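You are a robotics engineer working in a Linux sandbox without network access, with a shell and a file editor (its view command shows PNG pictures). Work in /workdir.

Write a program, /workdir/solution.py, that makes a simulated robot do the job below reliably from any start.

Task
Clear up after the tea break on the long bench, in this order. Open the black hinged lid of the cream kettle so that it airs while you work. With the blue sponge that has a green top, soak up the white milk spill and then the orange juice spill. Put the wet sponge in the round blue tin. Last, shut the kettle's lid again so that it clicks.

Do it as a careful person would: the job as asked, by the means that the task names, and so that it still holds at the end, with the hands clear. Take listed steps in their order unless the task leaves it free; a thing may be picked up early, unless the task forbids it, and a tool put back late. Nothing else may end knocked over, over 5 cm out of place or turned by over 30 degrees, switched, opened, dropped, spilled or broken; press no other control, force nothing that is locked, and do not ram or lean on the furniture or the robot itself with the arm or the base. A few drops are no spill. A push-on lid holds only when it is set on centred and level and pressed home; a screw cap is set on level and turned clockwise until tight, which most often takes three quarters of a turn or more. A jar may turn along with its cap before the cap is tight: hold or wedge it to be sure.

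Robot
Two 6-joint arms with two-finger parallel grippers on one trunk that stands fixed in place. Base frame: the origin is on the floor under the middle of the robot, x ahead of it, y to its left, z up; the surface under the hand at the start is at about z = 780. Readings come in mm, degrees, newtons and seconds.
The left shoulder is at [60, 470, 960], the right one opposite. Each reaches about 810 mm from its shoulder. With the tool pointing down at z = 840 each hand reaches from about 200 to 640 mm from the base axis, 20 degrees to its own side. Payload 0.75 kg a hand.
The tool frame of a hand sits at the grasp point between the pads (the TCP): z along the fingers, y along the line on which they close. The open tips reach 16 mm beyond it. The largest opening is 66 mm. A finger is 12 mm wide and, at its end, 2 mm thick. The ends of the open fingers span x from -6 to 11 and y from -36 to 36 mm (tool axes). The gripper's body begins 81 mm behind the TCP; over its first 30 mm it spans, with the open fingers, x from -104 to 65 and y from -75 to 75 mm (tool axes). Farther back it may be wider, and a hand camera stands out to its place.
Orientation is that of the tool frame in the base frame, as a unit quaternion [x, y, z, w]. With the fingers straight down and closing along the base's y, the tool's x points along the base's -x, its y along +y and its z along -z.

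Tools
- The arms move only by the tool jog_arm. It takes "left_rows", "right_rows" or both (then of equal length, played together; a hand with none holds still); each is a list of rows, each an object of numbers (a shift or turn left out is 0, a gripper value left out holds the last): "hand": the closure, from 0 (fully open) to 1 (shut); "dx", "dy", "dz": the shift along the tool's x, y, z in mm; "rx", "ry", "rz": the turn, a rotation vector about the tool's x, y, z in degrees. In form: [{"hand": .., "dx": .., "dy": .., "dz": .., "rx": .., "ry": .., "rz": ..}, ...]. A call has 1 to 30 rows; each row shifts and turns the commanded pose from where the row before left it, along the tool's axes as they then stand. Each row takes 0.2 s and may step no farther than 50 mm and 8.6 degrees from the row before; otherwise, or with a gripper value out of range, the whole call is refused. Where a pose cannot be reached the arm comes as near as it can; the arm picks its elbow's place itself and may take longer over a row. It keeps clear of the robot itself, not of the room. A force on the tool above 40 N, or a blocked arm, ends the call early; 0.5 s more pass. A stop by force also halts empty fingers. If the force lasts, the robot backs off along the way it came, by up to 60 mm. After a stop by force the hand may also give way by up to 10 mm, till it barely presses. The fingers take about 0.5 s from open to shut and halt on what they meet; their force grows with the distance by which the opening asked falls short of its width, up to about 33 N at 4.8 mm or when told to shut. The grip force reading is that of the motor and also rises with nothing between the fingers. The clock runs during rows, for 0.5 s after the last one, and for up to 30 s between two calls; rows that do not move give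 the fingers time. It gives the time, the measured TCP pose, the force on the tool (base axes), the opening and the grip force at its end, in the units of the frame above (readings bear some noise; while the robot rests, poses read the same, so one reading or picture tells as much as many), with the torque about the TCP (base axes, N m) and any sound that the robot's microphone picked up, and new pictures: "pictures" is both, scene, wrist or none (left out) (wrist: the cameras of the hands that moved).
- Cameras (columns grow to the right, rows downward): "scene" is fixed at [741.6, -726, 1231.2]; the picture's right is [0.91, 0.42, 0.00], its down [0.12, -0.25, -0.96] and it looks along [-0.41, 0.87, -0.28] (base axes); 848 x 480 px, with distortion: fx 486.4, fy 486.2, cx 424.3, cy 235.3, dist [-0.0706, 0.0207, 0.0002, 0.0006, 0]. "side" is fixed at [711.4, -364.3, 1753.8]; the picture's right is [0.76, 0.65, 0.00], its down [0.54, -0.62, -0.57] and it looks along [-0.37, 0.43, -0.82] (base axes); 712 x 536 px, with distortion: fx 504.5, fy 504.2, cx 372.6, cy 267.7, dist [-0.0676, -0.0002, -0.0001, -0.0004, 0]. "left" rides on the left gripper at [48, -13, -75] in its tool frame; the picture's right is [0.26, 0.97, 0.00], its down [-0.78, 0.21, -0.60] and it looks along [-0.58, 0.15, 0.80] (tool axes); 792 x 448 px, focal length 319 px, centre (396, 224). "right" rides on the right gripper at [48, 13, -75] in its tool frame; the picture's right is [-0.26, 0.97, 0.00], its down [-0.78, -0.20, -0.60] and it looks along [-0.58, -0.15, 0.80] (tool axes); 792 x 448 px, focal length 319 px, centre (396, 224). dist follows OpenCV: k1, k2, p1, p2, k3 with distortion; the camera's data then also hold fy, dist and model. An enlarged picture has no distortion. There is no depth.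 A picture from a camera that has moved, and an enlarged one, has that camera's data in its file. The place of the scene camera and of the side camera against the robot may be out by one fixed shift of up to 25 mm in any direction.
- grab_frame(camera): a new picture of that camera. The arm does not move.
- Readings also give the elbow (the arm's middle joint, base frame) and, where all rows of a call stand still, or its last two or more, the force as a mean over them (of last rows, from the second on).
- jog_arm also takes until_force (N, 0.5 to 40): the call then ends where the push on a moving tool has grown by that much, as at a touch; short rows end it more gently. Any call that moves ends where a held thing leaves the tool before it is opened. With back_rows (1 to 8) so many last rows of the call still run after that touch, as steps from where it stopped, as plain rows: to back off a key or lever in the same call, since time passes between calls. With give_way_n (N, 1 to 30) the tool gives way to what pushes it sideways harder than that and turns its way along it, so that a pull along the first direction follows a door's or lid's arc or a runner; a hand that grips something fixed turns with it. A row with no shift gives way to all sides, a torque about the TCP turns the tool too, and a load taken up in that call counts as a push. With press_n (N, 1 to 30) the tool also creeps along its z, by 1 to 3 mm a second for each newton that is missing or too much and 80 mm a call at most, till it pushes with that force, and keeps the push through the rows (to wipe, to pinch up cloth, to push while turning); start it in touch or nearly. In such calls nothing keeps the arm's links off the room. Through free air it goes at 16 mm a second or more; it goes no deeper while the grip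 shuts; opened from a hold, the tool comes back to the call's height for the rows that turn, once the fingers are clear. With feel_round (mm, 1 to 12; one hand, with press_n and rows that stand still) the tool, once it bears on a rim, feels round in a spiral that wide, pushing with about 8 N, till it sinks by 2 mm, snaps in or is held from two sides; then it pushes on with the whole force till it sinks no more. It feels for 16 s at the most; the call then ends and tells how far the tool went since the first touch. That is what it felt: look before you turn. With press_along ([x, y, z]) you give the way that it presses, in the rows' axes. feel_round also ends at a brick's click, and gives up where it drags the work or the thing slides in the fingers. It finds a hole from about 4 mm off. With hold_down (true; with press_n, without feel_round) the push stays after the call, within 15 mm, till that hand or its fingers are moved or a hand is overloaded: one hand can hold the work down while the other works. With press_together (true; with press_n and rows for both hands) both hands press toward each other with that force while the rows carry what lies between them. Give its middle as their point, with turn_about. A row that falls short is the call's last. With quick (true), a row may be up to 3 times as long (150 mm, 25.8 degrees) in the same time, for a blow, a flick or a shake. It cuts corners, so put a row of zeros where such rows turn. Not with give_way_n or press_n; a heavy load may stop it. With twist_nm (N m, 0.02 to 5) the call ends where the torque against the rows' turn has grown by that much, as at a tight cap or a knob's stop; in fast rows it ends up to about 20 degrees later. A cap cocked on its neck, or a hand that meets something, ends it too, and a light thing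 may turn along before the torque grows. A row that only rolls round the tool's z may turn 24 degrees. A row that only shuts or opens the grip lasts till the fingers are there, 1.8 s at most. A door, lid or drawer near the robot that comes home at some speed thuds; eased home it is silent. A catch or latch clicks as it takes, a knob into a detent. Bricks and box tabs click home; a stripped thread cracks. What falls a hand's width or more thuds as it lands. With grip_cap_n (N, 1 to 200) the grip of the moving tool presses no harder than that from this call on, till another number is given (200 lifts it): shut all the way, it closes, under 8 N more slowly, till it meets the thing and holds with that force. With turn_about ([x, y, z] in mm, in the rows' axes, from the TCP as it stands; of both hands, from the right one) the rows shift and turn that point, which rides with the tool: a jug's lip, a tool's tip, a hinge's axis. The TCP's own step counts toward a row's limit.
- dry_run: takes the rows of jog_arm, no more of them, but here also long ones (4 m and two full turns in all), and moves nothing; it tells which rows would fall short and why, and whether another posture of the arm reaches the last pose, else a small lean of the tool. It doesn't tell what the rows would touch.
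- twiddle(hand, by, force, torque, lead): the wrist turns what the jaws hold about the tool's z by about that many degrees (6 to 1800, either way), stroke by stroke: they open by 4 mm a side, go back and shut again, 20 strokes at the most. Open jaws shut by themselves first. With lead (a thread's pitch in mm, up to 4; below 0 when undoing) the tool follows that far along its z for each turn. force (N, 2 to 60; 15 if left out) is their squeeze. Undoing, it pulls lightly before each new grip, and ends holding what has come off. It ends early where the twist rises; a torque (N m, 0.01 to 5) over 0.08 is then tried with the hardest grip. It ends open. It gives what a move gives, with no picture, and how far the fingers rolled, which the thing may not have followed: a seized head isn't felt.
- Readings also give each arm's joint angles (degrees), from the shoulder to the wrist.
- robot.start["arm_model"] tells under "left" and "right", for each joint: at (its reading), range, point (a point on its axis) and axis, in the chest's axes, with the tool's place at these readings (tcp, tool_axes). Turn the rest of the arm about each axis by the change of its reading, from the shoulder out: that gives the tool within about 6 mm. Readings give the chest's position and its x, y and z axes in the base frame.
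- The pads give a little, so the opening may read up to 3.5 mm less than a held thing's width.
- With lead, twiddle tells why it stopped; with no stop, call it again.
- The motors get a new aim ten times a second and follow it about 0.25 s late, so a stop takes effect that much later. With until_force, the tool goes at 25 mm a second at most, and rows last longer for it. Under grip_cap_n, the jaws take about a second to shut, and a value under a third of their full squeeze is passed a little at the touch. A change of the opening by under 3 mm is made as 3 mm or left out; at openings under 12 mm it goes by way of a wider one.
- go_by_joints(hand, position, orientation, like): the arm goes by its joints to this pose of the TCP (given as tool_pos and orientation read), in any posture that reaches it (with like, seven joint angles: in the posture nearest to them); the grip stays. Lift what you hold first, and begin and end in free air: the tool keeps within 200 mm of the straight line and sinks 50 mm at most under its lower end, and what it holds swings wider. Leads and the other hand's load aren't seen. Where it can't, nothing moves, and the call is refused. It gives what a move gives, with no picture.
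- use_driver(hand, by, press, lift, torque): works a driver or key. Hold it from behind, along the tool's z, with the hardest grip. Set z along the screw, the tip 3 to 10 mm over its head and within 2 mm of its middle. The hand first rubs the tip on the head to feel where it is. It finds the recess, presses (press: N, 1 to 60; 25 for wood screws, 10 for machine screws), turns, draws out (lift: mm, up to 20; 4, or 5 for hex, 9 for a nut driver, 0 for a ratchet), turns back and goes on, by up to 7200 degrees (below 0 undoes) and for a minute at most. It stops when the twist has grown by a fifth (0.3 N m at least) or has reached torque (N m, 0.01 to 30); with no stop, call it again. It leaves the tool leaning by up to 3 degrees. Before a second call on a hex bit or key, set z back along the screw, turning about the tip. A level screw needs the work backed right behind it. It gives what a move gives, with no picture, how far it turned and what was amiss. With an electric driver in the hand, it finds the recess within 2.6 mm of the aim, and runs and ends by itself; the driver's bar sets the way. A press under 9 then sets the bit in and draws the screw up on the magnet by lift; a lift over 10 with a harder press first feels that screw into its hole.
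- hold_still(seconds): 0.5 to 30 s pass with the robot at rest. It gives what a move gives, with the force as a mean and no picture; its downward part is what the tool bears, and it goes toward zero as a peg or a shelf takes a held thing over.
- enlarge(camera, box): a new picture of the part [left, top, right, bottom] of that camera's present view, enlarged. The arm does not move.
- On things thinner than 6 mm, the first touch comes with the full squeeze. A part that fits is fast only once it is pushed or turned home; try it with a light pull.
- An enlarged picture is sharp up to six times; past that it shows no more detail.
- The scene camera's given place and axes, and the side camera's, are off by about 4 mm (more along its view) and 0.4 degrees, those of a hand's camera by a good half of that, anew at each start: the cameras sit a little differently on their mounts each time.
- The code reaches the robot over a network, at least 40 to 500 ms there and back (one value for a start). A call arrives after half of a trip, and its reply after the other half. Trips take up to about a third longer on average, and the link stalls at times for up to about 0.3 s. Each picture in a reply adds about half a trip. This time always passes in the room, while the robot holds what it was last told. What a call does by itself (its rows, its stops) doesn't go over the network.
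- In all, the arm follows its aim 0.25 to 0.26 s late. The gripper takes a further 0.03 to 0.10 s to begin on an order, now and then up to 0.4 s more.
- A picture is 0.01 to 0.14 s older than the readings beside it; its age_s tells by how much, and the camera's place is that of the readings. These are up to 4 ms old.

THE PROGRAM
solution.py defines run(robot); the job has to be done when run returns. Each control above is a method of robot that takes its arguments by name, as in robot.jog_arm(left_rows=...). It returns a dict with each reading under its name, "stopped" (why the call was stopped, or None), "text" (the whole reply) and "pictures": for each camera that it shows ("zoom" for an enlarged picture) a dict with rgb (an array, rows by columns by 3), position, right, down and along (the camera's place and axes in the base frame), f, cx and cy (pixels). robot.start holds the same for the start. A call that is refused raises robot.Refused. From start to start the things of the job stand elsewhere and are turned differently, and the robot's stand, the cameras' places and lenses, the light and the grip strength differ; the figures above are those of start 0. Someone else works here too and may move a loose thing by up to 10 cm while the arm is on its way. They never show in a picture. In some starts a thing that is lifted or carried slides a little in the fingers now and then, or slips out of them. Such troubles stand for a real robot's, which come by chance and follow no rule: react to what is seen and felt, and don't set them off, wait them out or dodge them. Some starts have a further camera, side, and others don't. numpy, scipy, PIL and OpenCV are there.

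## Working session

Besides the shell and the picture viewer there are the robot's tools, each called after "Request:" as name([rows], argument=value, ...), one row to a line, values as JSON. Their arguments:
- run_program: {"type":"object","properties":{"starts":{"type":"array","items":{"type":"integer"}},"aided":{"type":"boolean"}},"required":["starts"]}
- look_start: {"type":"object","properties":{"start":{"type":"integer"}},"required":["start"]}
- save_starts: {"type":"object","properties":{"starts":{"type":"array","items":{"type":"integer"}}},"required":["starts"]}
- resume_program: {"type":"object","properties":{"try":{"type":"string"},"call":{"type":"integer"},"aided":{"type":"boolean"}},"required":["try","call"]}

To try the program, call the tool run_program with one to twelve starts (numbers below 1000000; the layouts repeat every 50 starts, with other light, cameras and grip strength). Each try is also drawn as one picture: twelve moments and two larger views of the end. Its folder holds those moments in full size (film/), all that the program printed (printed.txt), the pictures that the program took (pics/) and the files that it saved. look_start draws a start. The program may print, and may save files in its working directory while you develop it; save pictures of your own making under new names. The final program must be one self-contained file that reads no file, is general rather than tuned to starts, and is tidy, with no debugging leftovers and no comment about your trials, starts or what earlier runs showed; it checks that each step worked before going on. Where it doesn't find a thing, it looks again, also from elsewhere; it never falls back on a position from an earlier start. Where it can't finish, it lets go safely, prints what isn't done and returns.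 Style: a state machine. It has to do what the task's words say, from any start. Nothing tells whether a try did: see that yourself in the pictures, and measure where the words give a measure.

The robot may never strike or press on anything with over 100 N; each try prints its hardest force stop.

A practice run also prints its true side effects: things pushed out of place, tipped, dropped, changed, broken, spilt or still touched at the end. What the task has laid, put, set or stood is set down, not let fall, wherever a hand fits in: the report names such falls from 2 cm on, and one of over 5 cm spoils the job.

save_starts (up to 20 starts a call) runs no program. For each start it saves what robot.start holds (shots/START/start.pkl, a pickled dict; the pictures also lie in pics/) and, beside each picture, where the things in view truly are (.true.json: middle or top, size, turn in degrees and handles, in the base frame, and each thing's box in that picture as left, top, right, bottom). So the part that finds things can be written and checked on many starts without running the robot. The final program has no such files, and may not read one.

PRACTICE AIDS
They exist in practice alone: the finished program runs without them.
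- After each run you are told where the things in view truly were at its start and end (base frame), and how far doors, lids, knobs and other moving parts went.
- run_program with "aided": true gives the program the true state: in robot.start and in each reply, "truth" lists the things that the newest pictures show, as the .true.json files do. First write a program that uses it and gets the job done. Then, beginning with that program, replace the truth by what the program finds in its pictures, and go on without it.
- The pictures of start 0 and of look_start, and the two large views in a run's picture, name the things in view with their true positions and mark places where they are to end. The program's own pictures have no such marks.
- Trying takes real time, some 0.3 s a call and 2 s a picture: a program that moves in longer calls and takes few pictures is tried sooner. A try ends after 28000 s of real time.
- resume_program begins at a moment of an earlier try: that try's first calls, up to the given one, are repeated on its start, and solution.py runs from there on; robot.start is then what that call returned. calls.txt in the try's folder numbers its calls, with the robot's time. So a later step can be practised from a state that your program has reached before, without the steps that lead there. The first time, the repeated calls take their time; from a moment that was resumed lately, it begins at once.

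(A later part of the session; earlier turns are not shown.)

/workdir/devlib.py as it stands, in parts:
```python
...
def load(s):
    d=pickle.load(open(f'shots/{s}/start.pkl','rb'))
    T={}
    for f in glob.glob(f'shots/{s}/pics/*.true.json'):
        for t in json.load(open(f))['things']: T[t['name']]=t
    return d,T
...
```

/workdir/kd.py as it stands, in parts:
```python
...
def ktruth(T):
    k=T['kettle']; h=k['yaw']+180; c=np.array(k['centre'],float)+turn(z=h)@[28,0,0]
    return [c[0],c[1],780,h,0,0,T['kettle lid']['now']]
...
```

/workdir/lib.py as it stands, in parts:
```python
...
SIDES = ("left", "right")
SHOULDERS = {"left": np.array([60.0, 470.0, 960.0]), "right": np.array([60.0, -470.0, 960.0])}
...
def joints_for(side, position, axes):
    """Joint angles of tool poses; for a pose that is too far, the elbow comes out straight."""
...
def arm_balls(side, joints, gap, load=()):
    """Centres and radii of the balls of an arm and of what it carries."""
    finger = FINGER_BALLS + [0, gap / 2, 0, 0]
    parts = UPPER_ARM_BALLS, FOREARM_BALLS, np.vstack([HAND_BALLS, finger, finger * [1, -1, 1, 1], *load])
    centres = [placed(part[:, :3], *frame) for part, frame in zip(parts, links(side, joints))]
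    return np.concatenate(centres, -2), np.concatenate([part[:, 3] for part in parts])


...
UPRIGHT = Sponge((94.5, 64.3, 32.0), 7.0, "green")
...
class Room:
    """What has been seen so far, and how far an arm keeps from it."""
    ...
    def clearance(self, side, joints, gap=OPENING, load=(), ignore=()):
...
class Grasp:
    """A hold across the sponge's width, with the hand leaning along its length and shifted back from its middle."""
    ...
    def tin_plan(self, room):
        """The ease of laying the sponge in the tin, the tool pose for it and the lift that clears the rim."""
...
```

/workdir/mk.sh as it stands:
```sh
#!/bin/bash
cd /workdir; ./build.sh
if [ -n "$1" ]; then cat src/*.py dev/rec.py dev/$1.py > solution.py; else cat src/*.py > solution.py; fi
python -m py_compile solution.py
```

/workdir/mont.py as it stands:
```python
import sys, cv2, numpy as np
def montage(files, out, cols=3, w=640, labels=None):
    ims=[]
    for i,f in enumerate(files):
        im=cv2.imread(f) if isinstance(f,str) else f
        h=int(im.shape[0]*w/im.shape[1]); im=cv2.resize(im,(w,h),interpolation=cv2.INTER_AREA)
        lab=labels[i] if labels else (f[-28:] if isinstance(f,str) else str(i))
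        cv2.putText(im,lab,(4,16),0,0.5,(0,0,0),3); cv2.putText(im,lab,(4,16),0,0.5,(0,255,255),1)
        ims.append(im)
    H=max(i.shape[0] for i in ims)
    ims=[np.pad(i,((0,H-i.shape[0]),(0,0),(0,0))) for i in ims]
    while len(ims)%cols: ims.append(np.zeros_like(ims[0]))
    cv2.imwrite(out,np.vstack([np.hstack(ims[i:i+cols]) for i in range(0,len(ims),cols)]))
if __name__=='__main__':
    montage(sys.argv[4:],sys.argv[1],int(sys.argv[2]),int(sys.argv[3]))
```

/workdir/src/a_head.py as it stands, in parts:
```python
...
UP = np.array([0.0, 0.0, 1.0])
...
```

```bash
cd /workdir && cat src/m_job.py
```

```text
# ---------------------------------------------------------------- the job

LID_OPEN, LID_AJAR = 82.0, 3.0
PARKED = np.array([0.0, -20.0, 85.0, 0.0, 115.0, 0.0])
SEARCH_SPOTS = np.array([(x, y, BENCH) for y in (50, 200, -100, 350, -250, -400, 480) for x in (430, 310, 600)], float)
CHORES = {"open": "open the kettle's lid", "milk": "soak up the milk", "juice": "soak up the juice",
          "tin": "put the sponge in the tin", "shut": "shut the kettle's lid"}


class Job:
    """A state machine: each state is a method that checks its own result and returns the next state."""

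    def __init__(self, robot):
        self.robot = robot
        self.arms = {side: Arm(robot, side) for side in SIDES}
        self.room, self.calibration = Room(self.arms), Calibration(self.arms)
        self.first_views = []
        for side in ("right", "left"):
            self.arms[side].camera.calibrate(robot.start["pictures"][side]["rgb"])
            self.first_views.append(View(self.arms[side], robot.start["pictures"][side]["rgb"]))
        self.todo = list(CHORES)
        self.visits = Counter()
        self.bench_views, self.spills = [], {}
        self.sponge = self.grasp = self.lid_arm = self.engaged = None

    def run(self):
        # state: (visits allowed, the state that follows trouble)
        states = {self.find_kettle: (8, self.find_kettle), self.pry_catch: (5, self.find_kettle),
                  self.raise_lid: (6, self.find_kettle), self.survey: (3, self.survey),
                  self.choose_step: (60, self.choose_step), self.find_sponge: (12, self.choose_step),
                  self.pick_sponge: (14, self.choose_step), self.hand_over: (8, self.choose_step),
                  self.wipe: (14, self.choose_step), self.put_away: (7, self.choose_step),
                  self.lower_lid: (5, self.find_kettle), self.press_lid: (4, self.find_kettle)}
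        state = self.find_kettle
        while state is not None and self.visits[state] < states[state][0]:
            self.visits[state] += 1
            try:
                state = state()
            except (Trouble, self.robot.Refused) as trouble:
                print(f"{state.__name__}: {trouble}")
                self.attempt(self.disengage)
                state = states[state][1]
        self.finish()

    def attempt(self, action, *arguments):
        try:
            action(*arguments)
        except (Trouble, self.robot.Refused) as trouble:
            print(f"{action.__name__}: {trouble}")

    def finish(self):
        if self.grasp is not None:
            self.attempt(self.hand_over)
        for arm in self.arms.values():
            self.attempt(self.park, arm)
        print("Not done: " + "; ".join(CHORES[chore] for chore in self.todo) if self.todo else "All done.")

    def disengage(self):
        """Come away from whatever the hand was working on."""
        arm, self.engaged = self.engaged, None
        if self.grasp is not None and self.arms[self.grasp.side].gap < 10:
            arm = self.arms[self.grasp.side]
            self.let_go(arm)
        if arm is not None:
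            if arm.gap > 5 and not arm.load:
                arm.grip(arm.gap + 20)
            arm.back_off(30, 25)

    # ------------------------------------------------------------ getting about

    def travel(self, arm, goal):
        """Take the arm to these joints, first parking the other one if it is in the way."""
        if np.abs(goal - arm.joints).max() < 0.5:
            return
        if joint_room(goal) < -3:
            raise Trouble(f"the {arm.side} arm does not reach that far")
        self.make_way(arm, goal)
        path = self.room.route(arm.side, arm.intended, goal, arm.gap, arm.load)
        if path is None:
            raise Trouble(f"the {arm.side} arm has no clear way")
        arm.follow(path, 30.0 if arm.load else 42.0)

    def travel_to(self, arm, position, axes):
        self.travel(arm, joints_for(arm.side, position, axes))

    def make_way(self, arm, joints):
        other = self.room.other(arm.side)
        centres, radii = arm_balls(arm.side, joints, OPENING, arm.load)
        if not other.load and (ball_gaps(centres, *other.balls()) - radii).min() < MARGIN:
            self.park(other)

    def park(self, arm):
        self.travel(arm, PARKED)

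    def look_at(self, arm, points, **options):
        self.travel(arm, self.room.vantage(arm, points, **options))
        if arm.gap < OPENING - 1:
            arm.grip(OPENING)
        return arm.look()

    def nearer_arm(self, point):
        return self.arms["left" if point[1] > 120 else "right"]

    # ------------------------------------------------------------ the kettle

    def kettle_pose(self, position, axes):
        spin = turn(z=self.room.kettle[3])
        return self.room.kettle[:3] + spin @ position, spin @ axes

    def kettle_in(self, view, angles, anywhere=True):
        """The kettle in this view, sought where it was and then everywhere."""
        fit = None
        if self.room.kettle is not None:
            states = [scattered([*self.room.kettle[:4], 0, 0, angle], 14) for angle in angles]
            fit = best_fit(view, Kettle, scattered(best_fit(view, Kettle, np.vstack(states)).state, 12, 0.5), 2.0)
        if anywhere and (fit is None or fit.match < 0.58):
            fit = Kettle.search(view, angles)
        if fit.match < 0.58 or fit.count < 110:
            return None
        self.calibration.add("kettle", fit)
        self.room.kettle = fit.state.copy()
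        return fit

    def see_kettle(self, arm, angles):
        fit = self.kettle_in(arm.look(), angles)
        if fit is None:
            raise Trouble("the kettle is not where it was")
        return fit

    def line_up(self, arm, pose, angle, tolerance):
        """Look and correct until the tool stands at this pose in the kettle's frame."""
        fit = self.see_kettle(arm, [angle])
        for _ in range(4):
            arm.settle(*fit.reading(*pose), 1.5)
            fit = self.see_kettle(arm, [angle])
            if np.linalg.norm(fit.reading(*pose)[0] - arm.position) < tolerance:
                break
        return fit

    def find_kettle(self):
        """Locate the kettle and go on from the state that its lid is in."""
        fit = None
        while self.first_views and fit is None:
            fit = self.kettle_in(self.first_views.pop(0), [0])
        self.first_views = []
        spots = SEARCH_SPOTS[SEARCH_SPOTS[:, 0] == 430]
        spots = sorted(spots, key=lambda spot: spot[1]) if self.room.kettle is None else [self.room.kettle[:3], *spots]
        self.room.kettle, known = (fit.state if fit else None), self.room.kettle
        for spot in spots if fit is None else []:
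            self.room.kettle = known
            view = self.look_at(self.lid_arm or self.nearer_arm(spot), spot + rings([(95, 0), (75, 230)], 8), kettle=False)
            fit = self.kettle_in(view, [0, LID_OPEN])
            if fit is not None:
                break
        if fit is None:
            raise Trouble("the kettle is nowhere in sight")
        self.lid_arm = self.nearer_arm(fit.origin)
        if self.todo[0] == "shut":
            return self.lower_lid if fit.angle > 45 else self.press_lid
        return self.pry_catch if fit.angle < 45 else self.done("open", self.survey)

    def done(self, chore, state):
        self.todo.remove(chore)
        return state

    def pry_catch(self):
        """The catch is stronger than the kettle is heavy, so it is levered open from the spout, not pulled."""
        arm = self.lid_arm
        facing = max((-90, 90), key=lambda f: joint_room(joints_for(arm.side, *self.kettle_pose(*Kettle.spout_pose(f)))))
        self.travel_to(arm, *self.kettle_pose(*Kettle.spout_pose(facing, 70)))
        arm.grip(0, grip_cap_n=200)
        self.engaged = arm
        fit = self.line_up(arm, Kettle.spout_pose(facing, 32), 0, 3.5)
        arm.through([fit.reading(*Kettle.spout_pose(facing, -2))], 8, touching=True)
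        self.calibration.moved("kettle")
        seated = best_fit(arm.look(), Kettle, scattered(fit.state, 16, 0.6))
        self.note("tip", seated.fingertip())
        if seated.fingertip()[2] > Kettle.RIM - 5:
            raise Trouble("the fingertips did not get into the spout")
        arm.grip(21)
        lever = 13 + 4 * min(self.visits[self.pry_catch], 3)
        arm.through([fit.reading(*Kettle.spout_pose(facing, -2, a)) for a in np.linspace(0, lever, 5)], 8, touching=True)
        self.note("levered")
        arm.grip(0, 2)
        arm.through([fit.reading(*Kettle.spout_pose(facing, back, 12)) for back in (15, 55)], 12)
        self.engaged = None
        return self.raise_lid

    def take_knob(self, angle):
        arm = self.lid_arm
        self.travel_to(arm, *self.kettle_pose(*Kettle.knob_pose(angle, 70)))
        arm.grip(OPENING)
        self.engaged = arm
        fit = self.line_up(arm, Kettle.knob_pose(angle, 30), angle, 5.0)
        arm.settle(*fit.reading(*Kettle.knob_pose(angle)), 1.5, 10)
        self.calibration.moved("kettle")
        arm.grip(0, 2, grip_cap_n=15)
        self.note("knob", arm.gap)
        if not 15 < arm.gap < 28:
            raise Trouble("the fingers missed the knob")
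        return fit

    def swing(self, fit, start, end):
        angles = np.linspace(start, end, int(abs(end - start) / 5) + 2)
        self.lid_arm.through([fit.reading(*Kettle.knob_pose(angle)) for angle in angles], 12, touching=True)

    def leave_knob(self, angle):
        self.lid_arm.grip(45)
        self.lid_arm.back_off(45)
        self.engaged = None
        self.room.kettle[6] = angle

    def raise_lid(self):
        trial = 16.0
        fit = self.take_knob(LID_AJAR)
        self.swing(fit, LID_AJAR, trial)
        view = self.lid_arm.look()
        free, caught = (best_fit(view, Kettle, scattered([*fit.origin + lift * UP, *fit.state[3:6], angle], 14)).match
                        for lift, angle in ((0, trial), (15, 0)))
        self.note("trial", free, caught)
        if caught > free:
            self.swing(fit, trial, 0)
            self.leave_knob(0)
            print("raise_lid: the catch still holds")
            return self.pry_catch
        self.swing(fit, trial, LID_OPEN + 2 * min(self.visits[self.raise_lid], 4))
        self.note("swung")
        self.leave_knob(LID_OPEN)
        if self.see_kettle(self.lid_arm, [LID_AJAR, LID_OPEN]).angle < 65:
            print("raise_lid: the lid did not stay open")
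            return self.raise_lid
        return self.done("open", self.survey)

    def lower_lid(self):
        self.park(self.room.other(self.lid_arm.side))
        fit = self.take_knob(LID_OPEN)
        self.lid_arm.sounds.clear()
        self.swing(fit, LID_OPEN, 7)
        self.note("lowered")
        self.leave_knob(LID_AJAR)
        return self.press_lid

    def press_lid(self):
        arm, axes = self.lid_arm, tool_axes(180)

        def over_knob(height):
            return Kettle.KNOB + (5 + height) * UP - axes @ FINGERTIP, axes

        self.travel_to(arm, *self.kettle_pose(*over_knob(45)))
        self.engaged = arm
        fit = self.line_up(arm, over_knob(25), LID_AJAR, 4.0)
        arm.grip(0, grip_cap_n=200)
        for depth in range(0, 28, 3):
            if any("click" in sound for sound in arm.sounds):
                break
            arm.through([fit.reading(*over_knob(-depth))], 8, touching=True)
        self.note("pressed", depth)
        arm.through([fit.reading(*over_knob(60))], 15)
        self.engaged = None
        self.calibration.moved("kettle")
        if not any("click" in sound for sound in arm.sounds):
            raise Trouble("the lid did not click")
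        return self.done("shut", None)

    # ------------------------------------------------------------ the things on the bench

    def tin_in(self, view):
        fit = Tin.search(view)
        if fit.match < 0.6 or fit.count < 70:
            return False
        self.calibration.add("tin", fit)
        self.room.tin = self.calibration.place("tin")
        return True

    def sponge_in(self, view, shapes=(UPRIGHT,)):
        masked = view.covered(*self.room.screens(view.arm.side))
        for group in shapes[:1], shapes[1:]:
            fits = [fit for shape in group for fit in shape.search(view, masked)]
            fits = [fit for fit in fits if fit.match > 0.52 and fit.count > 50]
            if fits:
                self.sponge = max(fits, key=lambda fit: fit.match)
                self.calibration.add("sponge", self.sponge)
                self.room.sponge = self.sponge.origin
                return self.sponge
        return None

    def take_stock(self, view):
        """Note all that this view shows."""
        self.kettle_in(view, [LID_OPEN], anywhere=False)
        self.tin_in(view)
        self.sponge_in(view)
        self.bench_views.append((view, view.covered(*self.room.screens(view.arm.side))))
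        for seen, masked in self.bench_views:
            seen.refresh()
            for name in ("milk", "juice"):
                points = spill_in(seen, name, masked)
                if points is not None:
                    self.spills[name] = points
        self.room.cabinet = cabinet_corner(self.bench_views)

    def unseen(self, spot, radius):
        return not any((view.shows(uv) & ~view.at(masked, uv)).all()
                       for view, masked in self.bench_views for uv in [view.pixels(spot + ring(radius, 0, 12))])

    def survey(self):
        def missing():
            found = {**self.spills, "tin": self.room.tin, "sponge": self.sponge}
            return [name for name in ("milk", "juice", "tin", "sponge") if found.get(name) is None]

        spots = [spot + RANDOM.uniform(-25, 25, 3) * [1, 1, 0] for spot in SEARCH_SPOTS
                 if np.linalg.norm(spot - self.room.kettle[:3]) > 150]
        for count, spot in enumerate(spots):
            if count > 1 and not missing():
                break
            if self.unseen(spot, 90):
                extras = np.array([other for other in spots if self.unseen(other, 60)] + [spot])
                self.take_stock(self.look_at(self.nearer_arm(spot), spot + ring(90, 0, 10), extras=extras))
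        if missing():
            self.bench_views.clear()
            raise Trouble("not found: " + ", ".join(missing()))
        for _ in range(3):
            corner = np.r_[self.sponge.origin[:2] + 90 if self.room.cabinet is None else self.room.cabinet, BENCH]
            self.take_stock(self.look_at(self.arms["left"], corner + ring(70, 0, 10), extras=self.sponge.origin + ring(70, 0, 8)))
            if self.room.cabinet is None or not self.unseen(np.r_[self.room.cabinet, BENCH], 45):
                break
        return self.choose_step

    def find_sponge(self):
        spots = [self.room.sponge, *sorted(SEARCH_SPOTS, key=lambda spot: np.linalg.norm(spot - self.room.sponge))[:9]]
        for spot in spots:
            if self.sponge_in(self.look_at(self.nearer_arm(spot), spot + ring(100, 15, 10)), (UPRIGHT, *TUMBLED)):
                return self.choose_step
        raise Trouble("the sponge is nowhere in sight")

    # ------------------------------------------------------------ the work with the sponge

    def chore_ease(self, grasp, chore):
        return (grasp.tin_plan(self.room) if chore == "tin" else grasp.wipe_plan(self.room, self.spills[chore]))[0]

    def ranked_grasps(self, shape):
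        """Grasps with their worth: the chores that each can do in a row, and how easily."""
        ranked = []
        for side, tilt, shift in product(SIDES, (0, 15, 30, 40, 50, -20), (5, 22)):
            grasp, eases = Grasp(side, shape, tilt, shift), []
            for chore in self.todo[:-1]:
                ease = self.chore_ease(grasp, chore) if chore == "tin" or shift < 10 else 0
                if ease < USABLE:
                    break
                eases.append(ease)
            ranked.append((len(eases) and 30 + 8 * len(eases) + min(eases) - abs(tilt - 15) / 12, grasp))
        return sorted(ranked, key=lambda entry: -entry[0])

    def choose_step(self):
        self.room.keep_dry = [self.spills[chore].mean(0) for chore in self.todo[1:] if chore in self.spills]
        if self.todo[0] == "shut":
            return self.lower_lid
        if self.grasp is None:
            return self.pick_sponge if self.sponge else self.find_sponge
        if self.chore_ease(self.grasp, self.todo[0]) < USABLE - 4:
            return self.hand_over
        return self.put_away if self.todo[0] == "tin" else self.wipe

    def pick_sponge(self):
        place, options = self.sponge.origin, []
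        for (worth, grasp), flip, finger in product(self.ranked_grasps(self.sponge.shape), (0, 180), (-1, 1)):
            ease = grasp.pick_ease(self.room, place[None], np.array([self.sponge.heading + flip]), finger)[0]
            options.append((worth + ease - 10 * max(USABLE - ease, 0), ease, grasp, self.sponge.heading + flip, finger))
        _, ease, grasp, heading, finger = max(options, key=lambda option: option[0])
        self.note("pick", grasp.side, grasp.tilt, grasp.position[0], heading, finger, ease)
        shape, self.sponge = self.sponge.shape, None
        if ease < 0:
            raise Trouble("neither hand gets at the sponge")
        arm, poses = self.arms[grasp.side], grasp.approach(finger)
        spin = turn(z=heading)
        self.make_way(arm, joints_for(arm.side, *grasp.tool(place, heading)))
        self.travel_to(arm, place + spin @ poses[0][0], spin @ poses[0][1])
        arm.grip(OPENING)
        self.engaged = arm
        for attempt in range(4):
            fit = best_fit(arm.look(), shape, scattered([*place, heading, 0, 0, 0], 20, 1.5))
            self.note("sponge", fit.state[:6], fit.match, fit.count, self.truth("sponge"))
            if fit.match < 0.45 or np.linalg.norm(fit.origin - place) > 30 or abs(wrapped(fit.heading - heading)) > 20:
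                raise Trouble("the sponge is not where it was")
            if attempt == 0:
                self.calibration.add("sponge", fit)
            elif np.linalg.norm(fit.reading(*poses[1])[0] - arm.position) < 4:
                break
            place, heading = fit.origin.copy(), fit.heading
            arm.settle(*fit.reading(*poses[1]), 1.5)
        self.calibration.moved("sponge")
        arm.through([fit.reading(*pose) for pose in poses[2:]], 7, touching=True)
        arm.look()
        arm.grip(0, 2, grip_cap_n=9)
        self.note("gripped", arm.gap, self.truth("sponge"))
        if arm.gap < 0.4 * shape.size[1]:
            raise Trouble("the fingers missed the sponge")
        self.grasp, arm.load, self.room.sponge = grasp, grasp.load, None
        arm.back_off(0, 30)
        self.engaged = None
        self.note("lifted", arm.gap, self.truth("sponge"))
        return self.choose_step

    def let_go(self, arm):
        self.room.sponge = np.r_[(arm.position + arm.axes @ self.grasp.middle)[:2], BENCH]
        self.grasp, arm.load = None, ()
        arm.grip(OPENING, 3)

    def hand_over(self):
        """Set the sponge down on bare bench where it can be taken up in the best way for the next chore."""
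        grasp, arm = self.grasp, self.arms[self.grasp.side]
        spills = np.array([points.mean(0) for points in self.spills.values()])
        x, y, headings = (a.ravel() for a in np.meshgrid(np.arange(-30, 121, 30), np.arange(-30, 301, 30), np.arange(0, 360, 20)))
        places = spills.min(0) + np.c_[x, y, 0 * x]
        merit = grasp.pick_ease(self.room, places, headings, 0)
        for chore in set(self.todo) & set(self.spills):
            merit[np.linalg.norm(places - self.spills[chore].mean(0), axis=1) < 135] = 0
        places, headings, merit = (a[merit > USABLE] for a in (places, headings, merit))
        if not len(places):
            raise Trouble("there is no place to set the sponge down")
        merit += np.max([worth + np.where(ease < USABLE, -100, ease)
                         for worth, taker in self.ranked_grasps(grasp.shape)[:4] for flip in (0, 180)
                         for ease in [np.minimum(*(taker.pick_ease(self.room, places, headings + flip, f) for f in (-1, 1)))]], 0)
        best = (merit - np.linalg.norm(places - arm.position, axis=1) / 100).argmax()
        position, axes = grasp.tool(places[best], headings[best])
        self.note("over", places[best], headings[best])
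        self.travel_to(arm, position + 30 * UP, axes)
        self.engaged = arm
        arm.through([(position - UP, axes)], 10, touching=True)
        self.let_go(arm)
        arm.through([(position + 65 * UP, axes)], 14)
        self.engaged = None
        self.note("set down", self.truth("sponge"))
        return self.choose_step

    def wipe(self):
        name, grasp, arm = self.todo[0], self.grasp, self.arms[self.grasp.side]
        _, places, heading = grasp.wipe_plan(self.room, self.spills[name])
        positions, axes = grasp.tool(places, heading)
        self.note("wipe", name, self.spills[name].mean(0), heading, _)
        self.make_way(arm, joints_for(arm.side, positions, axes))
        self.travel_to(arm, positions[0] + 25 * UP, axes)
        self.engaged = arm
        arm.through([(position - 6 * UP, axes) for position in positions], 8, touching=True)
        arm.through([(positions[-1] + 35 * UP, axes)])
        self.engaged = None
        self.note("wiped", arm.gap, self.truth("sponge"))
        left = self.residue(arm, name, heading)
        self.note("residue", len(left))
        if len(left) > 6:
            self.spills[name] = left
            return self.choose_step
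        return self.done(name, self.choose_step)

    def residue(self, arm, name, heading):
        """Draw the sponge aside and let the other hand look: points of the bench where liquid is left."""
        middle = self.spills[name].mean(0)
        places = middle + ring(150, 35, 18)
        joints = joints_for(arm.side, *self.grasp.tool(places, heading))
        merit = self.room.ease(arm.side, joints, arm.gap, arm.load) - np.linalg.norm(places - SHOULDERS[arm.side], axis=1) / 10
        for spot in self.room.keep_dry:
            merit -= np.maximum(130 - np.linalg.norm(places - spot, axis=1), 0)
        self.travel(arm, joints[merit.argmax()])
        view = self.look_at(self.room.other(arm.side), middle + ring(70, 0, 12))
        x, y = np.meshgrid(*[np.arange(-80, 81, 2.0)] * 2)
        cells = (middle + np.stack([x, y, 0 * x], -1))[np.hypot(x, y) < 80]
        uv = view.pixels(cells)
        shown = view.shows(uv) & ~view.at(view.covered(*self.room.screens(view.arm.side)), uv)
        self.note("shown", shown.mean())
        return cells[shown & view.at(liquid_mask(view, name), uv)]

    def put_away(self):
        grasp, arm = self.grasp, self.arms[self.grasp.side]
        observer = self.room.other(arm.side)
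        ease, (position, axes), lift = grasp.tin_plan(self.room)
        self.note("tin", self.room.tin, self.truth("biscuit tin"), ease, position, lift)
        self.travel_to(arm, position + lift * UP, axes)
        planned = self.room.tin
        if not self.tin_in(self.look_at(observer, planned + rings([(Tin.RADIUS, 0), (Tin.RADIUS, Tin.HEIGHT)], 10), tin=False)):
            self.note("tin unseen")
        if np.linalg.norm(self.room.tin - planned) > 20:
            return self.choose_step
        position = position + self.room.tin - planned
        arm.settle(position + lift * UP, axes, 3.0)
        self.engaged = arm
        arm.through([(position, axes)], 12, touching=True)
        self.note("low", self.room.tin, self.truth("sponge"))
        self.let_go(arm)
        arm.through([(position + lift * UP, axes)], 14)
        self.engaged = None
        self.note("released", self.truth("sponge"))
        return self.done("tin", self.choose_step)


def run(robot):
    Job(robot).run()
```

```bash
cd /workdir && cat dev/rec.py dev/d2.py kd.py t9.py dat.py t4.py && python summ.py | head -60
```

```text
# ================================================================ development only
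import pickle, time, traceback
np.set_printoptions(precision=1, suppress=True, linewidth=200)
class Rec:
    def __init__(s, robot):
        s.r=robot; s.start=robot.start; s.Refused=robot.Refused; s.log=[('start',{},robot.start)]; s.T={}; s.clock=0; s.take(robot.start)
    def take(s,o):
        tr=o.get('truth')
        if isinstance(tr,dict): tr=tr.get('things',tr)
        s.T.update({t['name']:t for t in tr or []}); s.clock=o.get('clock',s.clock)
    def __getattr__(s,name):
        def f(**k):
            o=getattr(s.r,name)(**k); s.log.append((name,k,o)); s.take(o); return o
        return f
    def save(s): pickle.dump(s.log,open('log.pkl','wb'))
REC=[None]; FITS=[]
def short(*a): return ' '.join(f'{x:.2f}' if isinstance(x,float) else str(x) for x in a).replace('. ',' ').replace('.]',']').replace('  ',' ').replace('[ ','[')
def _note(self,*a):
    r=REC[0]; T=r.T; ex=''
    if 'kettle lid' in T and 'kettle' in T:
        if 'k0' not in r.__dict__: r.k0=np.array(T['kettle']['centre'])
        ex=short('| lid',T['kettle lid']['now'],np.array(T['kettle']['centre'])-r.k0,round(T['kettle']['yaw']+90))
    if ex==r.__dict__.get('ex'): ex=''
    else: r.ex=ex
    open('notes.txt','a').write(f'[{len(r.log)-1}] {r.clock:.0f}s '+short(*a)+' '+ex+'\n')
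Job.note=_note
_ki=Job.kettle_in
def _kettle_in(self,view,angles,**k):
    f=_ki(self,view,angles,**k); FITS.append((len(REC[0].log)-1,None if f is None else (f.state.copy(),f.match,f.count)))
    open('fits.txt','a').write(short(len(REC[0].log)-1,*(['none'] if f is None else [f.state,f.match,f.count,'tip',f.fingertip()]))+'\n')
    return f
Job.kettle_in=_kettle_in

Job.truth=lambda self,n: np.array(REC[0].T[n]['centre']) if n in REC[0].T else ''
_ts=Job.take_stock
def _take_stock(self,view):
    _ts(self,view); K=self.room.kettle[:2]; f=lambda p: None if p is None else (p[:2]-K).round().astype(int)
    self.note('stock',view.arm.side[0],{k:f(v.mean(0)) for k,v in self.spills.items()},'T',f(self.room.tin),'S',f(self.room.sponge),'C',f(self.room.cabinet))
Job.take_stock=_take_stock
_sh=short
def short(*a): return _sh(*a).replace('array(','').replace('])',']').replace("'",'').replace('  ',' ')
def run(robot):
    r=REC[0]=Rec(robot)
    try: Job(r).run()
    finally: r.save()
from lib import *
from dat import *
from mont import montage
from devlib import load
np.set_printoptions(precision=1,suppress=True,linewidth=200)
class FakeArm:
    def __init__(s,side,rgb): s.side=side; s.camera=Camera(side); s.camera.calibrate(rgb); s.offsets=np.zeros(6)
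    joints=property(lambda s:s.motors+s.offsets); position=property(lambda s:pose_of(s.side,s.joints)[0]); axes=property(lambda s:pose_of(s.side,s.joints)[1])
    def view(s,v): s.motors=joints_for(s.side,v['p'],v['R']); s.gap=v['gap']; return View(s,v['rgb'])
def arms_of(V): return {side:FakeArm(side,[a for a in V if a['side']==side][0]['rgb']) for side in SIDES}
def sview(s,side):
    d,T=load(s); rgb=d['pictures'][side]['rgb']
    return FakeArm(side,rgb).view(dict(rgb=rgb,p=np.array(d[side+'_tool_pos']),R=Rot.from_quat(d[side+'_orientation']).as_matrix(),gap=66)),rgb,T
def ktruth(T):
    k=T['kettle']; h=k['yaw']+180; c=np.array(k['centre'],float)+turn(z=h)@[28,0,0]
    return [c[0],c[1],780,h,0,0,T['kettle lid']['now']]
def gam(rgb,g=.65): return (255*(rgb[...,::-1]/255)**g).astype(np.uint8)
def draw(f,rgb,zoom=1):
    im=cv2.resize(gam(rgb),None,fx=zoom,fy=zoom,interpolation=cv2.INTER_CUBIC)
    pts,mv,n,t,found,w=f.edges(3); uv=t-found[:,None]*n
    for a,b,c in zip(uv,found,w):
        cv2.circle(im,np.int32((a+.5)*zoom*16-8),12,(0,255,0) if abs(b)<1.3 and c>.5 else (0,0,255),-1,cv2.LINE_AA,4)
    return im
def crop(im,f,zoom,size=200):
    u,v=(f.pixels(np.array([[0,0,30.]]))[0]*zoom).astype(int); im=np.pad(im,((2000,2000),(2000,2000),(0,0))); s=size*zoom//2
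    return im[v+2000-s:v+2000+s,u+2000-s:u+2000+s]
from kd import *
import time
class A:
    def __init__(s,side): s.side=side; s.joints=np.array([0.,-20,85,0,115,0]); s.gap=66; s.load=()
    def balls(s): return arm_balls(s.side,s.joints,66)
for s in (0,5,6,11,14,16,17,21,28,30,36,37,38):
    d,T=load(s); room=Room({k:A(k) for k in SIDES}); room.kettle=np.array(ktruth(T)); room.kettle[6]=82; K=room.kettle[:3]
    room.tin=np.r_[T['biscuit tin']['centre'][:2],780.]; room.cabinet=K[:2]+[95,530]
    t=time.time(); r=f'{s}: '
    for side in SIDES:
        for n,o in(('m',(0,230,0)),('j',(105,380,0))):
            r+=f' {side[0]}{n}'+str([int(max(-1,Grasp(side,UPRIGHT,tl,5).wipe_plan(room,K+o+ring(46,0,20))[0])) for tl in (0,15,30,40,50)])
    r+=' T5'+str([int(Grasp('right',UPRIGHT,tl,5).tin_plan(room)[0]) for tl in (0,15,30,40,50)])+' T22'+str([int(Grasp('right',UPRIGHT,tl,22).tin_plan(room)[0]) for tl in (0,15,30,40,50)])
    print(r.replace(', ',' '),f'{time.time()-t:.1f}')
import pickle, glob, numpy as np
from scipy.spatial.transform import Rotation as Rot
def things(o):
    tr=o.get('truth')
    if isinstance(tr,dict): tr=tr.get('things',tr)
    return {t['name']:t for t in tr or []}
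def views(run,sides=('left','right')):
    "hand pictures of a Dev log: dict(i, side, rgb, p, R, gap, q, T)"
    log=pickle.load(open(f'{run}/log.pkl','rb')); last={}; T={}; out=[]
    for i,(n,k,o) in enumerate(log):
        last.update({a:b for a,b in o.items() if a.startswith(('left_','right_'))}); T={**T,**things(o)}
        for s in sides:
            if s in o.get('pictures',{}):
                out.append(dict(i=i,side=s,rgb=o['pictures'][s]['rgb'],p=np.array(last[s+'_tool_pos']),R=Rot.from_quat(last[s+'_orientation']).as_matrix(),gap=last[s+'_finger_gap'],q=last[s+'_joint angles'],T=T,pic=o['pictures'][s],run=run))
    return out
from kd import *
import sys
run=sys.argv[1]; V=[v for v in views(run) if v['i']>=int(sys.argv[2])][:int(sys.argv[3])]
montage([(255*(v['rgb'][...,::-1]/255)**.7).astype(np.uint8) for v in V],'v/a.png',3,600,[f"{v['i']} {v['side']}" for v in V])
0 K [380.0, -254.0, 979.0] -90.0 [219.0, 156.0, 196.0] 82.0 | S [327.0, 237.0, 796.0] 99 60 89 812.0 | T [645.0, -167.0, 822.0] [196.0, 196.0, 85.0] ['old television'] True
1 K [330.0, -254.0, 979.0] -90.0 [219.0, 156.0, 196.0] 82.0 | S [310.0, 282.0, 796.0] 132 59 89 812.0 | T [577.0, -79.0, 822.0] [196.0, 196.0, 85.0] ['old television', 'yellow pot'] True
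2 K [381.0, -303.0, 979.0] -90.0 [219.0, 156.0, 196.0] 82.0 | S [293.0, 196.0, 796.0] 116 89 60 812.0 | T [615.0, -114.0, 822.0] [196.0, 196.0, 85.0] ['old television'] True
3 K [331.0, -303.0, 979.0] -90.0 [219.0, 156.0, 196.0] 82.0 | S [288.0, 104.0, 796.0] 89 60 90 812.0 | T [590.0, -89.0, 822.0] [196.0, 196.0, 85.0] ['old television', 'yellow pot'] True
4 K [380.0, -304.0, 979.0] -90.0 [219.0, 156.0, 196.0] 82.0 | S [359.0, 265.0, 796.0] 108 90 60 812.0 | T [649.0, -141.0, 822.0] [196.0, 196.0, 85.0] ['old television'] True
5 K [330.0, -154.0, 979.0] -90.0 [219.0, 156.0, 196.0] 82.0 | S [301.0, 214.0, 796.0] 91 60 89 812.0 | T [575.0, -58.0, 822.0] [196.0, 196.0, 85.0] ['yellow pot'] True
6 K [330.0, -304.0, 979.0] -90.0 [219.0, 156.0, 196.0] 82.0 | S [308.0, 161.0, 796.0] 96 59 89 812.0 | T [563.0, -264.0, 822.0] [196.0, 196.0, 85.0] ['old television', 'yellow pot'] True
7 K [331.0, -153.0, 979.0] -90.0 [219.0, 156.0, 196.0] 82.0 | S [246.0, 297.0, 796.0] 96 60 90 812.0 | T [575.0, -21.0, 822.0] [196.0, 196.0, 85.0] ['yellow pot'] True
8 K [330.0, -304.0, 979.0] -90.0 [219.0, 156.0, 196.0] 82.0 | S [320.0, 245.0, 796.0] 165 60 90 812.0 | T [573.0, -204.0, 822.0] [196.0, 196.0, 85.0] ['old television', 'yellow pot'] True
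9 K [331.0, -153.0, 979.0] -90.0 [219.0, 156.0, 196.0] 82.0 | S [322.0, 333.0, 796.0] 123 61 90 812.0 | T [583.0, -22.0, 822.0] [196.0, 196.0, 85.0] ['yellow pot'] True
10 K [331.0, -303.0, 979.0] -90.0 [219.0, 156.0, 196.0] 82.0 | S [300.0, 70.0, 796.0] 150 90 60 812.0 | T [597.0, -167.0, 822.0] [196.0, 196.0, 85.0] ['old television', 'yellow pot'] True
11 K [330.0, -304.0, 979.0] -90.0 [219.0, 156.0, 196.0] 82.0 | S [295.0, 264.0, 796.0] 109 90 60 812.0 | T [582.0, -288.0, 822.0] [196.0, 196.0, 85.0] ['old television', 'yellow pot'] True
12 K [330.0, -254.0, 979.0] -90.0 [219.0, 156.0, 196.0] 82.0 | S [315.0, 270.0, 796.0] 138 59 89 812.0 | T [543.0, -211.0, 822.0] [196.0, 196.0, 85.0] ['old television', 'yellow pot'] True
13 K [331.0, -253.0, 979.0] -90.0 [219.0, 156.0, 196.0] 82.0 | S [320.0, 240.0, 796.0] 114 89 60 812.0 | T [571.0, -159.0, 822.0] [196.0, 196.0, 85.0] ['old television', 'yellow pot'] True
14 K [381.0, -403.0, 979.0] -90.0 [219.0, 156.0, 196.0] 82.0 | S [294.0, 160.0, 796.0] 166 60 90 812.0 | T [636.0, -227.0, 822.0] [196.0, 196.0, 85.0] ['old television'] True
15 K [330.0, -254.0, 979.0] -90.0 [219.0, 156.0, 196.0] 82.0 | S [263.0, 290.0, 796.0] 119 90 60 812.0 | T [588.0, -98.0, 822.0] [196.0, 196.0, 85.0] ['old television', 'yellow pot'] True
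16 K [331.0, -153.0, 979.0] -90.0 [219.0, 156.0, 196.0] 82.0 | S [290.0, 189.0, 796.0] 91 60 90 812.0 | T [593.0, 17.0, 822.0] [196.0, 196.0, 85.0] ['yellow pot'] True
17 K [331.0, -303.0, 979.0] -90.0 [219.0, 156.0, 196.0] 82.0 | S [268.0, 233.0, 796.0] 102 59 90 812.0 | T [585.0, -298.0, 822.0] [196.0, 196.0, 85.0] ['old television', 'yellow pot'] True
18 K [330.0, -254.0, 979.0] -90.0 [219.0, 156.0, 196.0] 82.0 | S [256.0, 211.0, 796.0] 170 60 89 812.0 | T [570.0, -163.0, 822.0] [196.0, 196.0, 85.0] ['old television', 'yellow pot'] True
19 K [330.0, -254.0, 979.0] -90.0 [219.0, 156.0, 196.0] 82.0 | S [326.0, 228.0, 796.0] 101 60 90 812.0 | T [587.0, -96.0, 822.0] [196.0, 196.0, 85.0] ['old television', 'yellow pot'] True
20 K [380.0, -204.0, 979.0] -90.0 [219.0, 156.0, 196.0] 82.0 | S [305.0, 221.0, 796.0] 150 90 60 812.0 | T [636.0, -104.0, 822.0] [196.0, 196.0, 85.0] [] True
21 K [380.0, -204.0, 979.0] -90.0 [219.0, 156.0, 196.0] 82.0 | S [355.0, 256.0, 796.0] 172 60 90 812.0 | T [622.0, -26.0, 822.0] [196.0, 196.0, 85.0] [] True
22 K [380.0, -204.0, 979.0] -90.0 [219.0, 156.0, 196.0] 82.0 | S [296.0, 339.0, 796.0] 132 89 59 812.0 | T [606.0, -103.0, 822.0] [196.0, 196.0, 85.0] ['yellow pot'] True
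23 K [330.0, -154.0, 979.0] -90.0 [219.0, 156.0, 196.0] 82.0 | S [270.0, 195.0, 796.0] 129 89 60 812.0 | T [595.0, -111.0, 822.0] [196.0, 196.0, 85.0] ['yellow pot'] True
24 K [380.0, -204.0, 979.0] -90.0 [219.0, 156.0, 196.0] 82.0 | S [296.0, 162.0, 796.0] 162 89 60 812.0 | T [617.0, -155.0, 822.0] [196.0, 196.0, 85.0] [] True
25 K [330.0, -304.0, 979.0] -90.0 [219.0, 156.0, 196.0] 82.0 | S [255.0, 31.0, 796.0] 102 90 59 812.0 | T [572.0, -179.0, 822.0] [196.0, 196.0, 85.0] ['old television', 'yellow pot'] True
26 K [381.0, -203.0, 979.0] -90.0 [219.0, 156.0, 196.0] 82.0 | S [339.0, 179.0, 796.0] 132 59 89 812.0 | T [613.0, -152.0, 822.0] [196.0, 196.0, 85.0] ['yellow pot'] True
27 K [380.0, -304.0, 979.0] -90.0 [219.0, 156.0, 196.0] 82.0 | S [304.0, 251.0, 796.0] 160 60 90 812.0 | T [605.0, -241.0, 822.0] [196.0, 196.0, 85.0] ['old television', 'yellow pot'] True
28 K [430.0, -254.0, 979.0] -90.0 [219.0, 156.0, 196.0] 82.0 | S [337.0, 177.0, 796.0] 160 89 59 812.0 | T [681.0, -94.0, 822.0] [196.0, 196.0, 85.0] [] True
29 K [330.0, -154.0, 979.0] -90.0 [219.0, 156.0, 196.0] 82.0 | S [247.0, 181.0, 796.0] 167 59 89 812.0 | T [596.0, -54.0, 822.0] [196.0, 196.0, 85.0] ['yellow pot'] True
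30 K [431.0, -353.0, 979.0] -90.0 [219.0, 156.0, 196.0] 82.0 | S [342.0, 218.0, 796.0] 170 60 89 812.0 | T [682.0, -306.0, 822.0] [196.0, 196.0, 85.0] ['old television', 'yellow pot'] True
31 K [330.0, -254.0, 979.0] -90.0 [219.0, 156.0, 196.0] 82.0 | S [310.0, 88.0, 796.0] 159 60 90 812.0 | T [584.0, -235.0, 822.0] [196.0, 196.0, 85.0] ['old television', 'yellow pot'] True
32 K [380.0, -204.0, 979.0] -90.0 [219.0, 156.0, 196.0] 82.0 | S [300.0, 341.0, 796.0] 101 90 60 812.0 | T [580.0, -14.0, 822.0] [196.0, 196.0, 85.0] [] True
33 K [381.0, -303.0, 979.0] -90.0 [219.0, 156.0, 196.0] 82.0 | S [320.0, 106.0, 796.0] 97 89 59 812.0 | T [645.0, -217.0, 822.0] [196.0, 196.0, 85.0] ['old television', 'yellow pot'] True
34 K [331.0, -253.0, 979.0] -90.0 [219.0, 156.0, 196.0] 82.0 | S [353.0, 244.0, 796.0] 89 89 60 812.0 | T [546.0, -136.0, 822.0] [196.0, 196.0, 85.0] ['old television', 'yellow pot'] True
35 K [330.0, -254.0, 979.0] -90.0 [219.0, 156.0, 196.0] 82.0 | S [277.0, 323.0, 796.0] 166 90 60 812.0 | T [583.0, -135.0, 822.0] [196.0, 196.0, 85.0] ['old television', 'yellow pot'] True
36 K [330.0, -254.0, 979.0] -90.0 [219.0, 156.0, 196.0] 82.0 | S [389.0, 244.0, 796.0] 96 59 90 812.0 | T [544.0, -79.0, 822.0] [196.0, 196.0, 85.0] ['old television', 'yellow pot'] True
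37 K [330.0, -254.0, 979.0] -90.0 [219.0, 156.0, 196.0] 82.0 | S [359.0, 278.0, 796.0] 100 89 60 812.0 | T [530.0, -92.0, 822.0] [196.0, 196.0, 85.0] ['old television', 'yellow pot'] True
38 K [381.0, -303.0, 979.0] -90.0 [219.0, 156.0, 196.0] 82.0 | S [303.0, 165.0, 796.0] 146 60 90 812.0 | T [642.0, -280.0, 822.0] [196.0, 196.0, 85.0] ['old television', 'yellow pot'] True
39 K [331.0, -253.0, 979.0] -90.0 [219.0, 156.0, 196.0] 82.0 | S [322.0, 241.0, 796.0] 163 90 61 812.0 | T [584.0, -158.0, 822.0] [196.0, 196.0, 85.0] ['old television', 'yellow pot'] True
```

View /workdir/start0/pics/000_side.png

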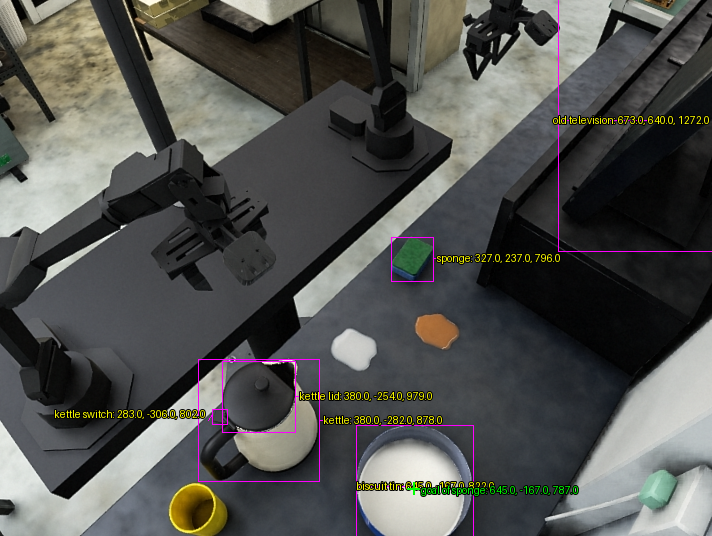

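```bash
cd /workdir && ./mk.sh d2 && cat > t10.py <<'EOF'
from kd import *
class A:
    def __init__(s,side): s.side=side; s.joints=np.array([0.,-20,85,0,115,0]); s.gap=66; s.load=()
    def balls(s): return arm_balls(s.side,s.joints,66)
for s in (0,16,21,28,4,30):
    d,T=load(s); room=Room({k:A(k) for k in SIDES}); room.kettle=np.array(ktruth(T)); room.kettle[6]=82; K=room.kettle[:3]
    room.tin=np.r_[T['biscuit tin']['centre'][:2],780.]; room.cabinet=K[:2]+[95,530]
    print(s,'dist',np.linalg.norm(room.tin[:2]-SHOULDERS['right'][:2]),np.linalg.norm(room.tin[:2]-SHOULDERS['left'][:2]))
    for tl,sh in ((0,5),(15,5),(30,5),(50,22)):
        g=Grasp('right',UPRIGHT,tl,sh); e,(p,ax),lift=g.tin_plan(room)
        q=joints_for('right',p,ax); q2=joints_for('right',p+lift*UP,ax)
        c=p+g.corners@ax.T; mid=p+ax@g.middle
        print('  ',tl,sh,f'e {e:.1f}','q',q,'hi',q2[2].round(1),'mid',mid-room.tin,'low',(c[:,2].min()-787).round(1),'pitch',np.degrees(np.arccos(-ax[2,2])).round(),'clr',room.clearance('right',q,ignore=("arm", "bench", "sponge", "tin")).round())
EOF
python t10.py
```

```text
0 dist 658.8125681861268 864.8664636809547
   0 5 e 11.5 q [ 16.7  46.3  64.8  35.1  48.1 -66. ] hi 57.8 mid [-11.7 -32.1  65.6] low 19.1 pitch 36.0 clr 12.0
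   15 5 e 11.1 q [ 14.6  51.8  55.1  40.4  60.3 -78.9] hi 48.0 mid [-15.1 -29.3  64.5] low 24.8 pitch 39.0 clr 12.0
   30 5 e 5.5 q [ 15.1  49.4  61.8  43.9  48.  -76.7] hi 56.6 mid [  2.2 -31.8  60.9] low 29.3 pitch 42.0 clr 10.0
   50 22 e 13.0 q [ 17.2  46.2  62.8  32.5  53.5 -52.5] hi 55.1 mid [-20.8 -24.5  60.7] low 22.4 pitch 33.0 clr 13.0
16 dist 721.9819942353133 699.4983917065142
   0 5 e 7.8 q [ 31.9  60.4  39.6  37.8  55.5 -63. ] hi 27.1 mid [-11.4 -31.4  69.6] low 19.9 pitch 42.0 clr 11.0
   15 5 e 8.9 q [ 32.4  58.8  42.9  38.5  51.3 -60.9] hi 33.7 mid [ -9.1 -30.8  68.4] low 25.7 pitch 44.0 clr 9.0
   30 5 e 4.3 q [ 31.9  55.3  54.8  59.3  46.7 -80.7] hi 50.8 mid [-32.8 -18.5  71.2] low 30.4 pitch 54.0 clr 13.0
   50 22 e -5.0 q [ 29.   53.1  70.1  89.9  33.1 -53. ] hi 68.7 mid [  9.2 -47.4  45.9] low 3.8 pitch 63.0 clr 32.0
21 dist 716.2262212457737 749.5732119012791
   0 5 e 0.4 q [ 47.7  58.9  42.6 -41.7  51.9  48.9] hi 32.7 mid [-14.2 -10.3  77.7] low 23.2 pitch 46.0 clr 0.0
   15 5 e 8.9 q [ 47.8  54.4  51.6 -38.7  45.6  61.1] hi 44.6 mid [-34.1  -5.9  68. ] low 26.0 pitch 43.0 clr 9.0
   30 5 e 5.1 q [ 50.   59.4  45.3 -52.5  56.1  77.2] hi 39.5 mid [-26.8 -23.6  68.1] low 29.7 pitch 51.0 clr 14.0
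   50 22 e 7.0 q [ 47.4  54.6  49.1 -32.   49.5  53.2] hi 41.1 mid [-32.9  -6.1  59.3] low 28.2 pitch 39.0 clr 7.0
28 dist 725.9593652540065 838.8903384829271
   0 5 e 7.2 q [ 38.7  55.3  47.4 -27.2  47.4  47.3] hi 37.7 mid [-38.4  -4.5  70.3] low 22.5 pitch 38.0 clr 24.0
   15 5 e 11.0 q [ 37.3  56.6  46.2 -21.   40.4  38.4] hi 37.2 mid [-28.2  12.9  66.1] low 24.2 pitch 41.0 clr 14.0
   30 5 e 2.6 q [ 36.7  55.3  49.7 -20.8  32.9  52.7] hi 43.2 mid [-24.2  19.5  70.1] low 31.8 pitch 45.0 clr 11.0
   50 22 e 11.0 q [ 36.7  55.3  44.9 -21.   51.2  21. ] hi 33.0 mid [-31.  -15.1  63.6] low 24.9 pitch 34.0 clr 12.0
4 dist 674.6569498641513 848.6707253110596
   0 5 e 14.3 q [ 33.6  48.6  58.9 -21.5  47.3  23.8] hi 50.0 mid [-16.1 -18.2  62.4] low 15.9 pitch 31.0 clr 14.0
   15 5 e 15.5 q [ 37.1  57.6  52.2 -56.1  40.8  80.2] hi 47.0 mid [35.2 -3.2 60.8] low 12.3 pitch 53.0 clr 15.0
   30 5 e 14.4 q [ 37.   58.8  48.5 -49.8  43.2  75.7] hi 42.7 mid [31.9  0.3 55.8] low 17.5 pitch 50.0 clr 15.0
   50 22 e 22.1 q [ 35.3  48.9  57.2 -21.3  51.1  39.1] hi 47.4 mid [-23.3  -8.1  53.7] low 15.2 pitch 29.0 clr 22.0
30 dist 643.2573357529628 994.5149571524804
   0 5 e 18.3 q [ 24.6  54.6  46.6 -23.9  64.9  71.7] hi 33.3 mid [-14.8  23.5  58. ] low 15.5 pitch 27.0 clr 19.0
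   15 5 e 16.7 q [ 24.3  57.6  45.  -37.8  59.   28.2] hi 34.4 mid [22.   2.4 59.8] low 16.3 pitch 39.0 clr 17.0
   30 5 e 16.1 q [ 23.8  51.8  55.2 -35.5  53.6 -55.6] hi 44.1 mid [ 4.5 -0.1 60.5] low 0.3 pitch 37.0 clr 17.0
   50 22 e 24.1 q [ 24.4  49.9  55.5 -26.8  61.2  66.2] hi 44.7 mid [-22.4   7.7  50.1] low 11.7 pitch 28.0 clr 24.0
```

Request:
run_program(starts=[12], aided=true)

```text
start 12: the program ran to its end; ended at 345 s after 181 calls; force stops 0; side effects: none; picture: runs/014_start12/film.png
truly, at the start (base frame, mm): kettle lid middle [330.0, -254.0, 979.0], turned to -0.0 degrees (shut 0.0, open 82.0); sponge middle [315.0, 270.0, 796.0]; biscuit tin middle [543.0, -211.0, 822.0], turned 87.0 degrees; kettle middle [330.0, -282.0, 878.0], turned -90.0 degrees; old television middle [623.0, 640.0, 1272.0], turned -90.0 degrees; kettle switch middle [233.0, -306.0, 802.0], turned to -0.0 degrees (shut 0.0, open 14.0); yellow pot middle [350.0, -440.0, 830.0], turned 180.0 degrees
truly, at the end (base frame, mm): kettle lid middle [332.0, -310.0, 1036.0], turned to 81.9 degrees (shut 0.0, open 82.0); sponge middle [384.0, 148.0, 796.0]; biscuit tin middle [543.0, -211.0, 822.0], turned 87.0 degrees; old television middle [623.0, 640.0, 1272.0], turned -90.0 degrees; yellow pot middle [350.0, -440.0, 830.0], turned 180.0 degrees; kettle middle [331.0, -288.0, 878.0], turned -89.0 degrees; kettle switch middle [235.0, -313.0, 802.0], turned to 0.0 degrees (shut 0.0, open 14.0)
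truly, parts that move: kettle lid turns from 0 (shut) to 82 (open) degrees: -0 at the start, -0 to 81.9 on the way, 81.9 at the end; kettle switch turns from 0 (shut) to 14 (open) degrees: -0 at the start, -0 to -0 on the way, 0 at the end
pick_sponge: the sponge is not where it was
pick_sponge: the sponge is not where it was
pick_sponge: the sponge is not where it was
pick_sponge: the sponge is not where it was
pick_sponge: the sponge is not where it was
pick_sponge: the sponge is not where it was
pick_sponge: the sponge is not where it was
pick_sponge: the sponge is not where it was
pick_sponge: the sponge is not where it was
pick_sponge: the sponge is not where it was
pick_sponge: the sponge is not where it was
pick_sponge: the sponge is not where it was
Not done: put the sponge in the tin; shut the kettle's lid
```

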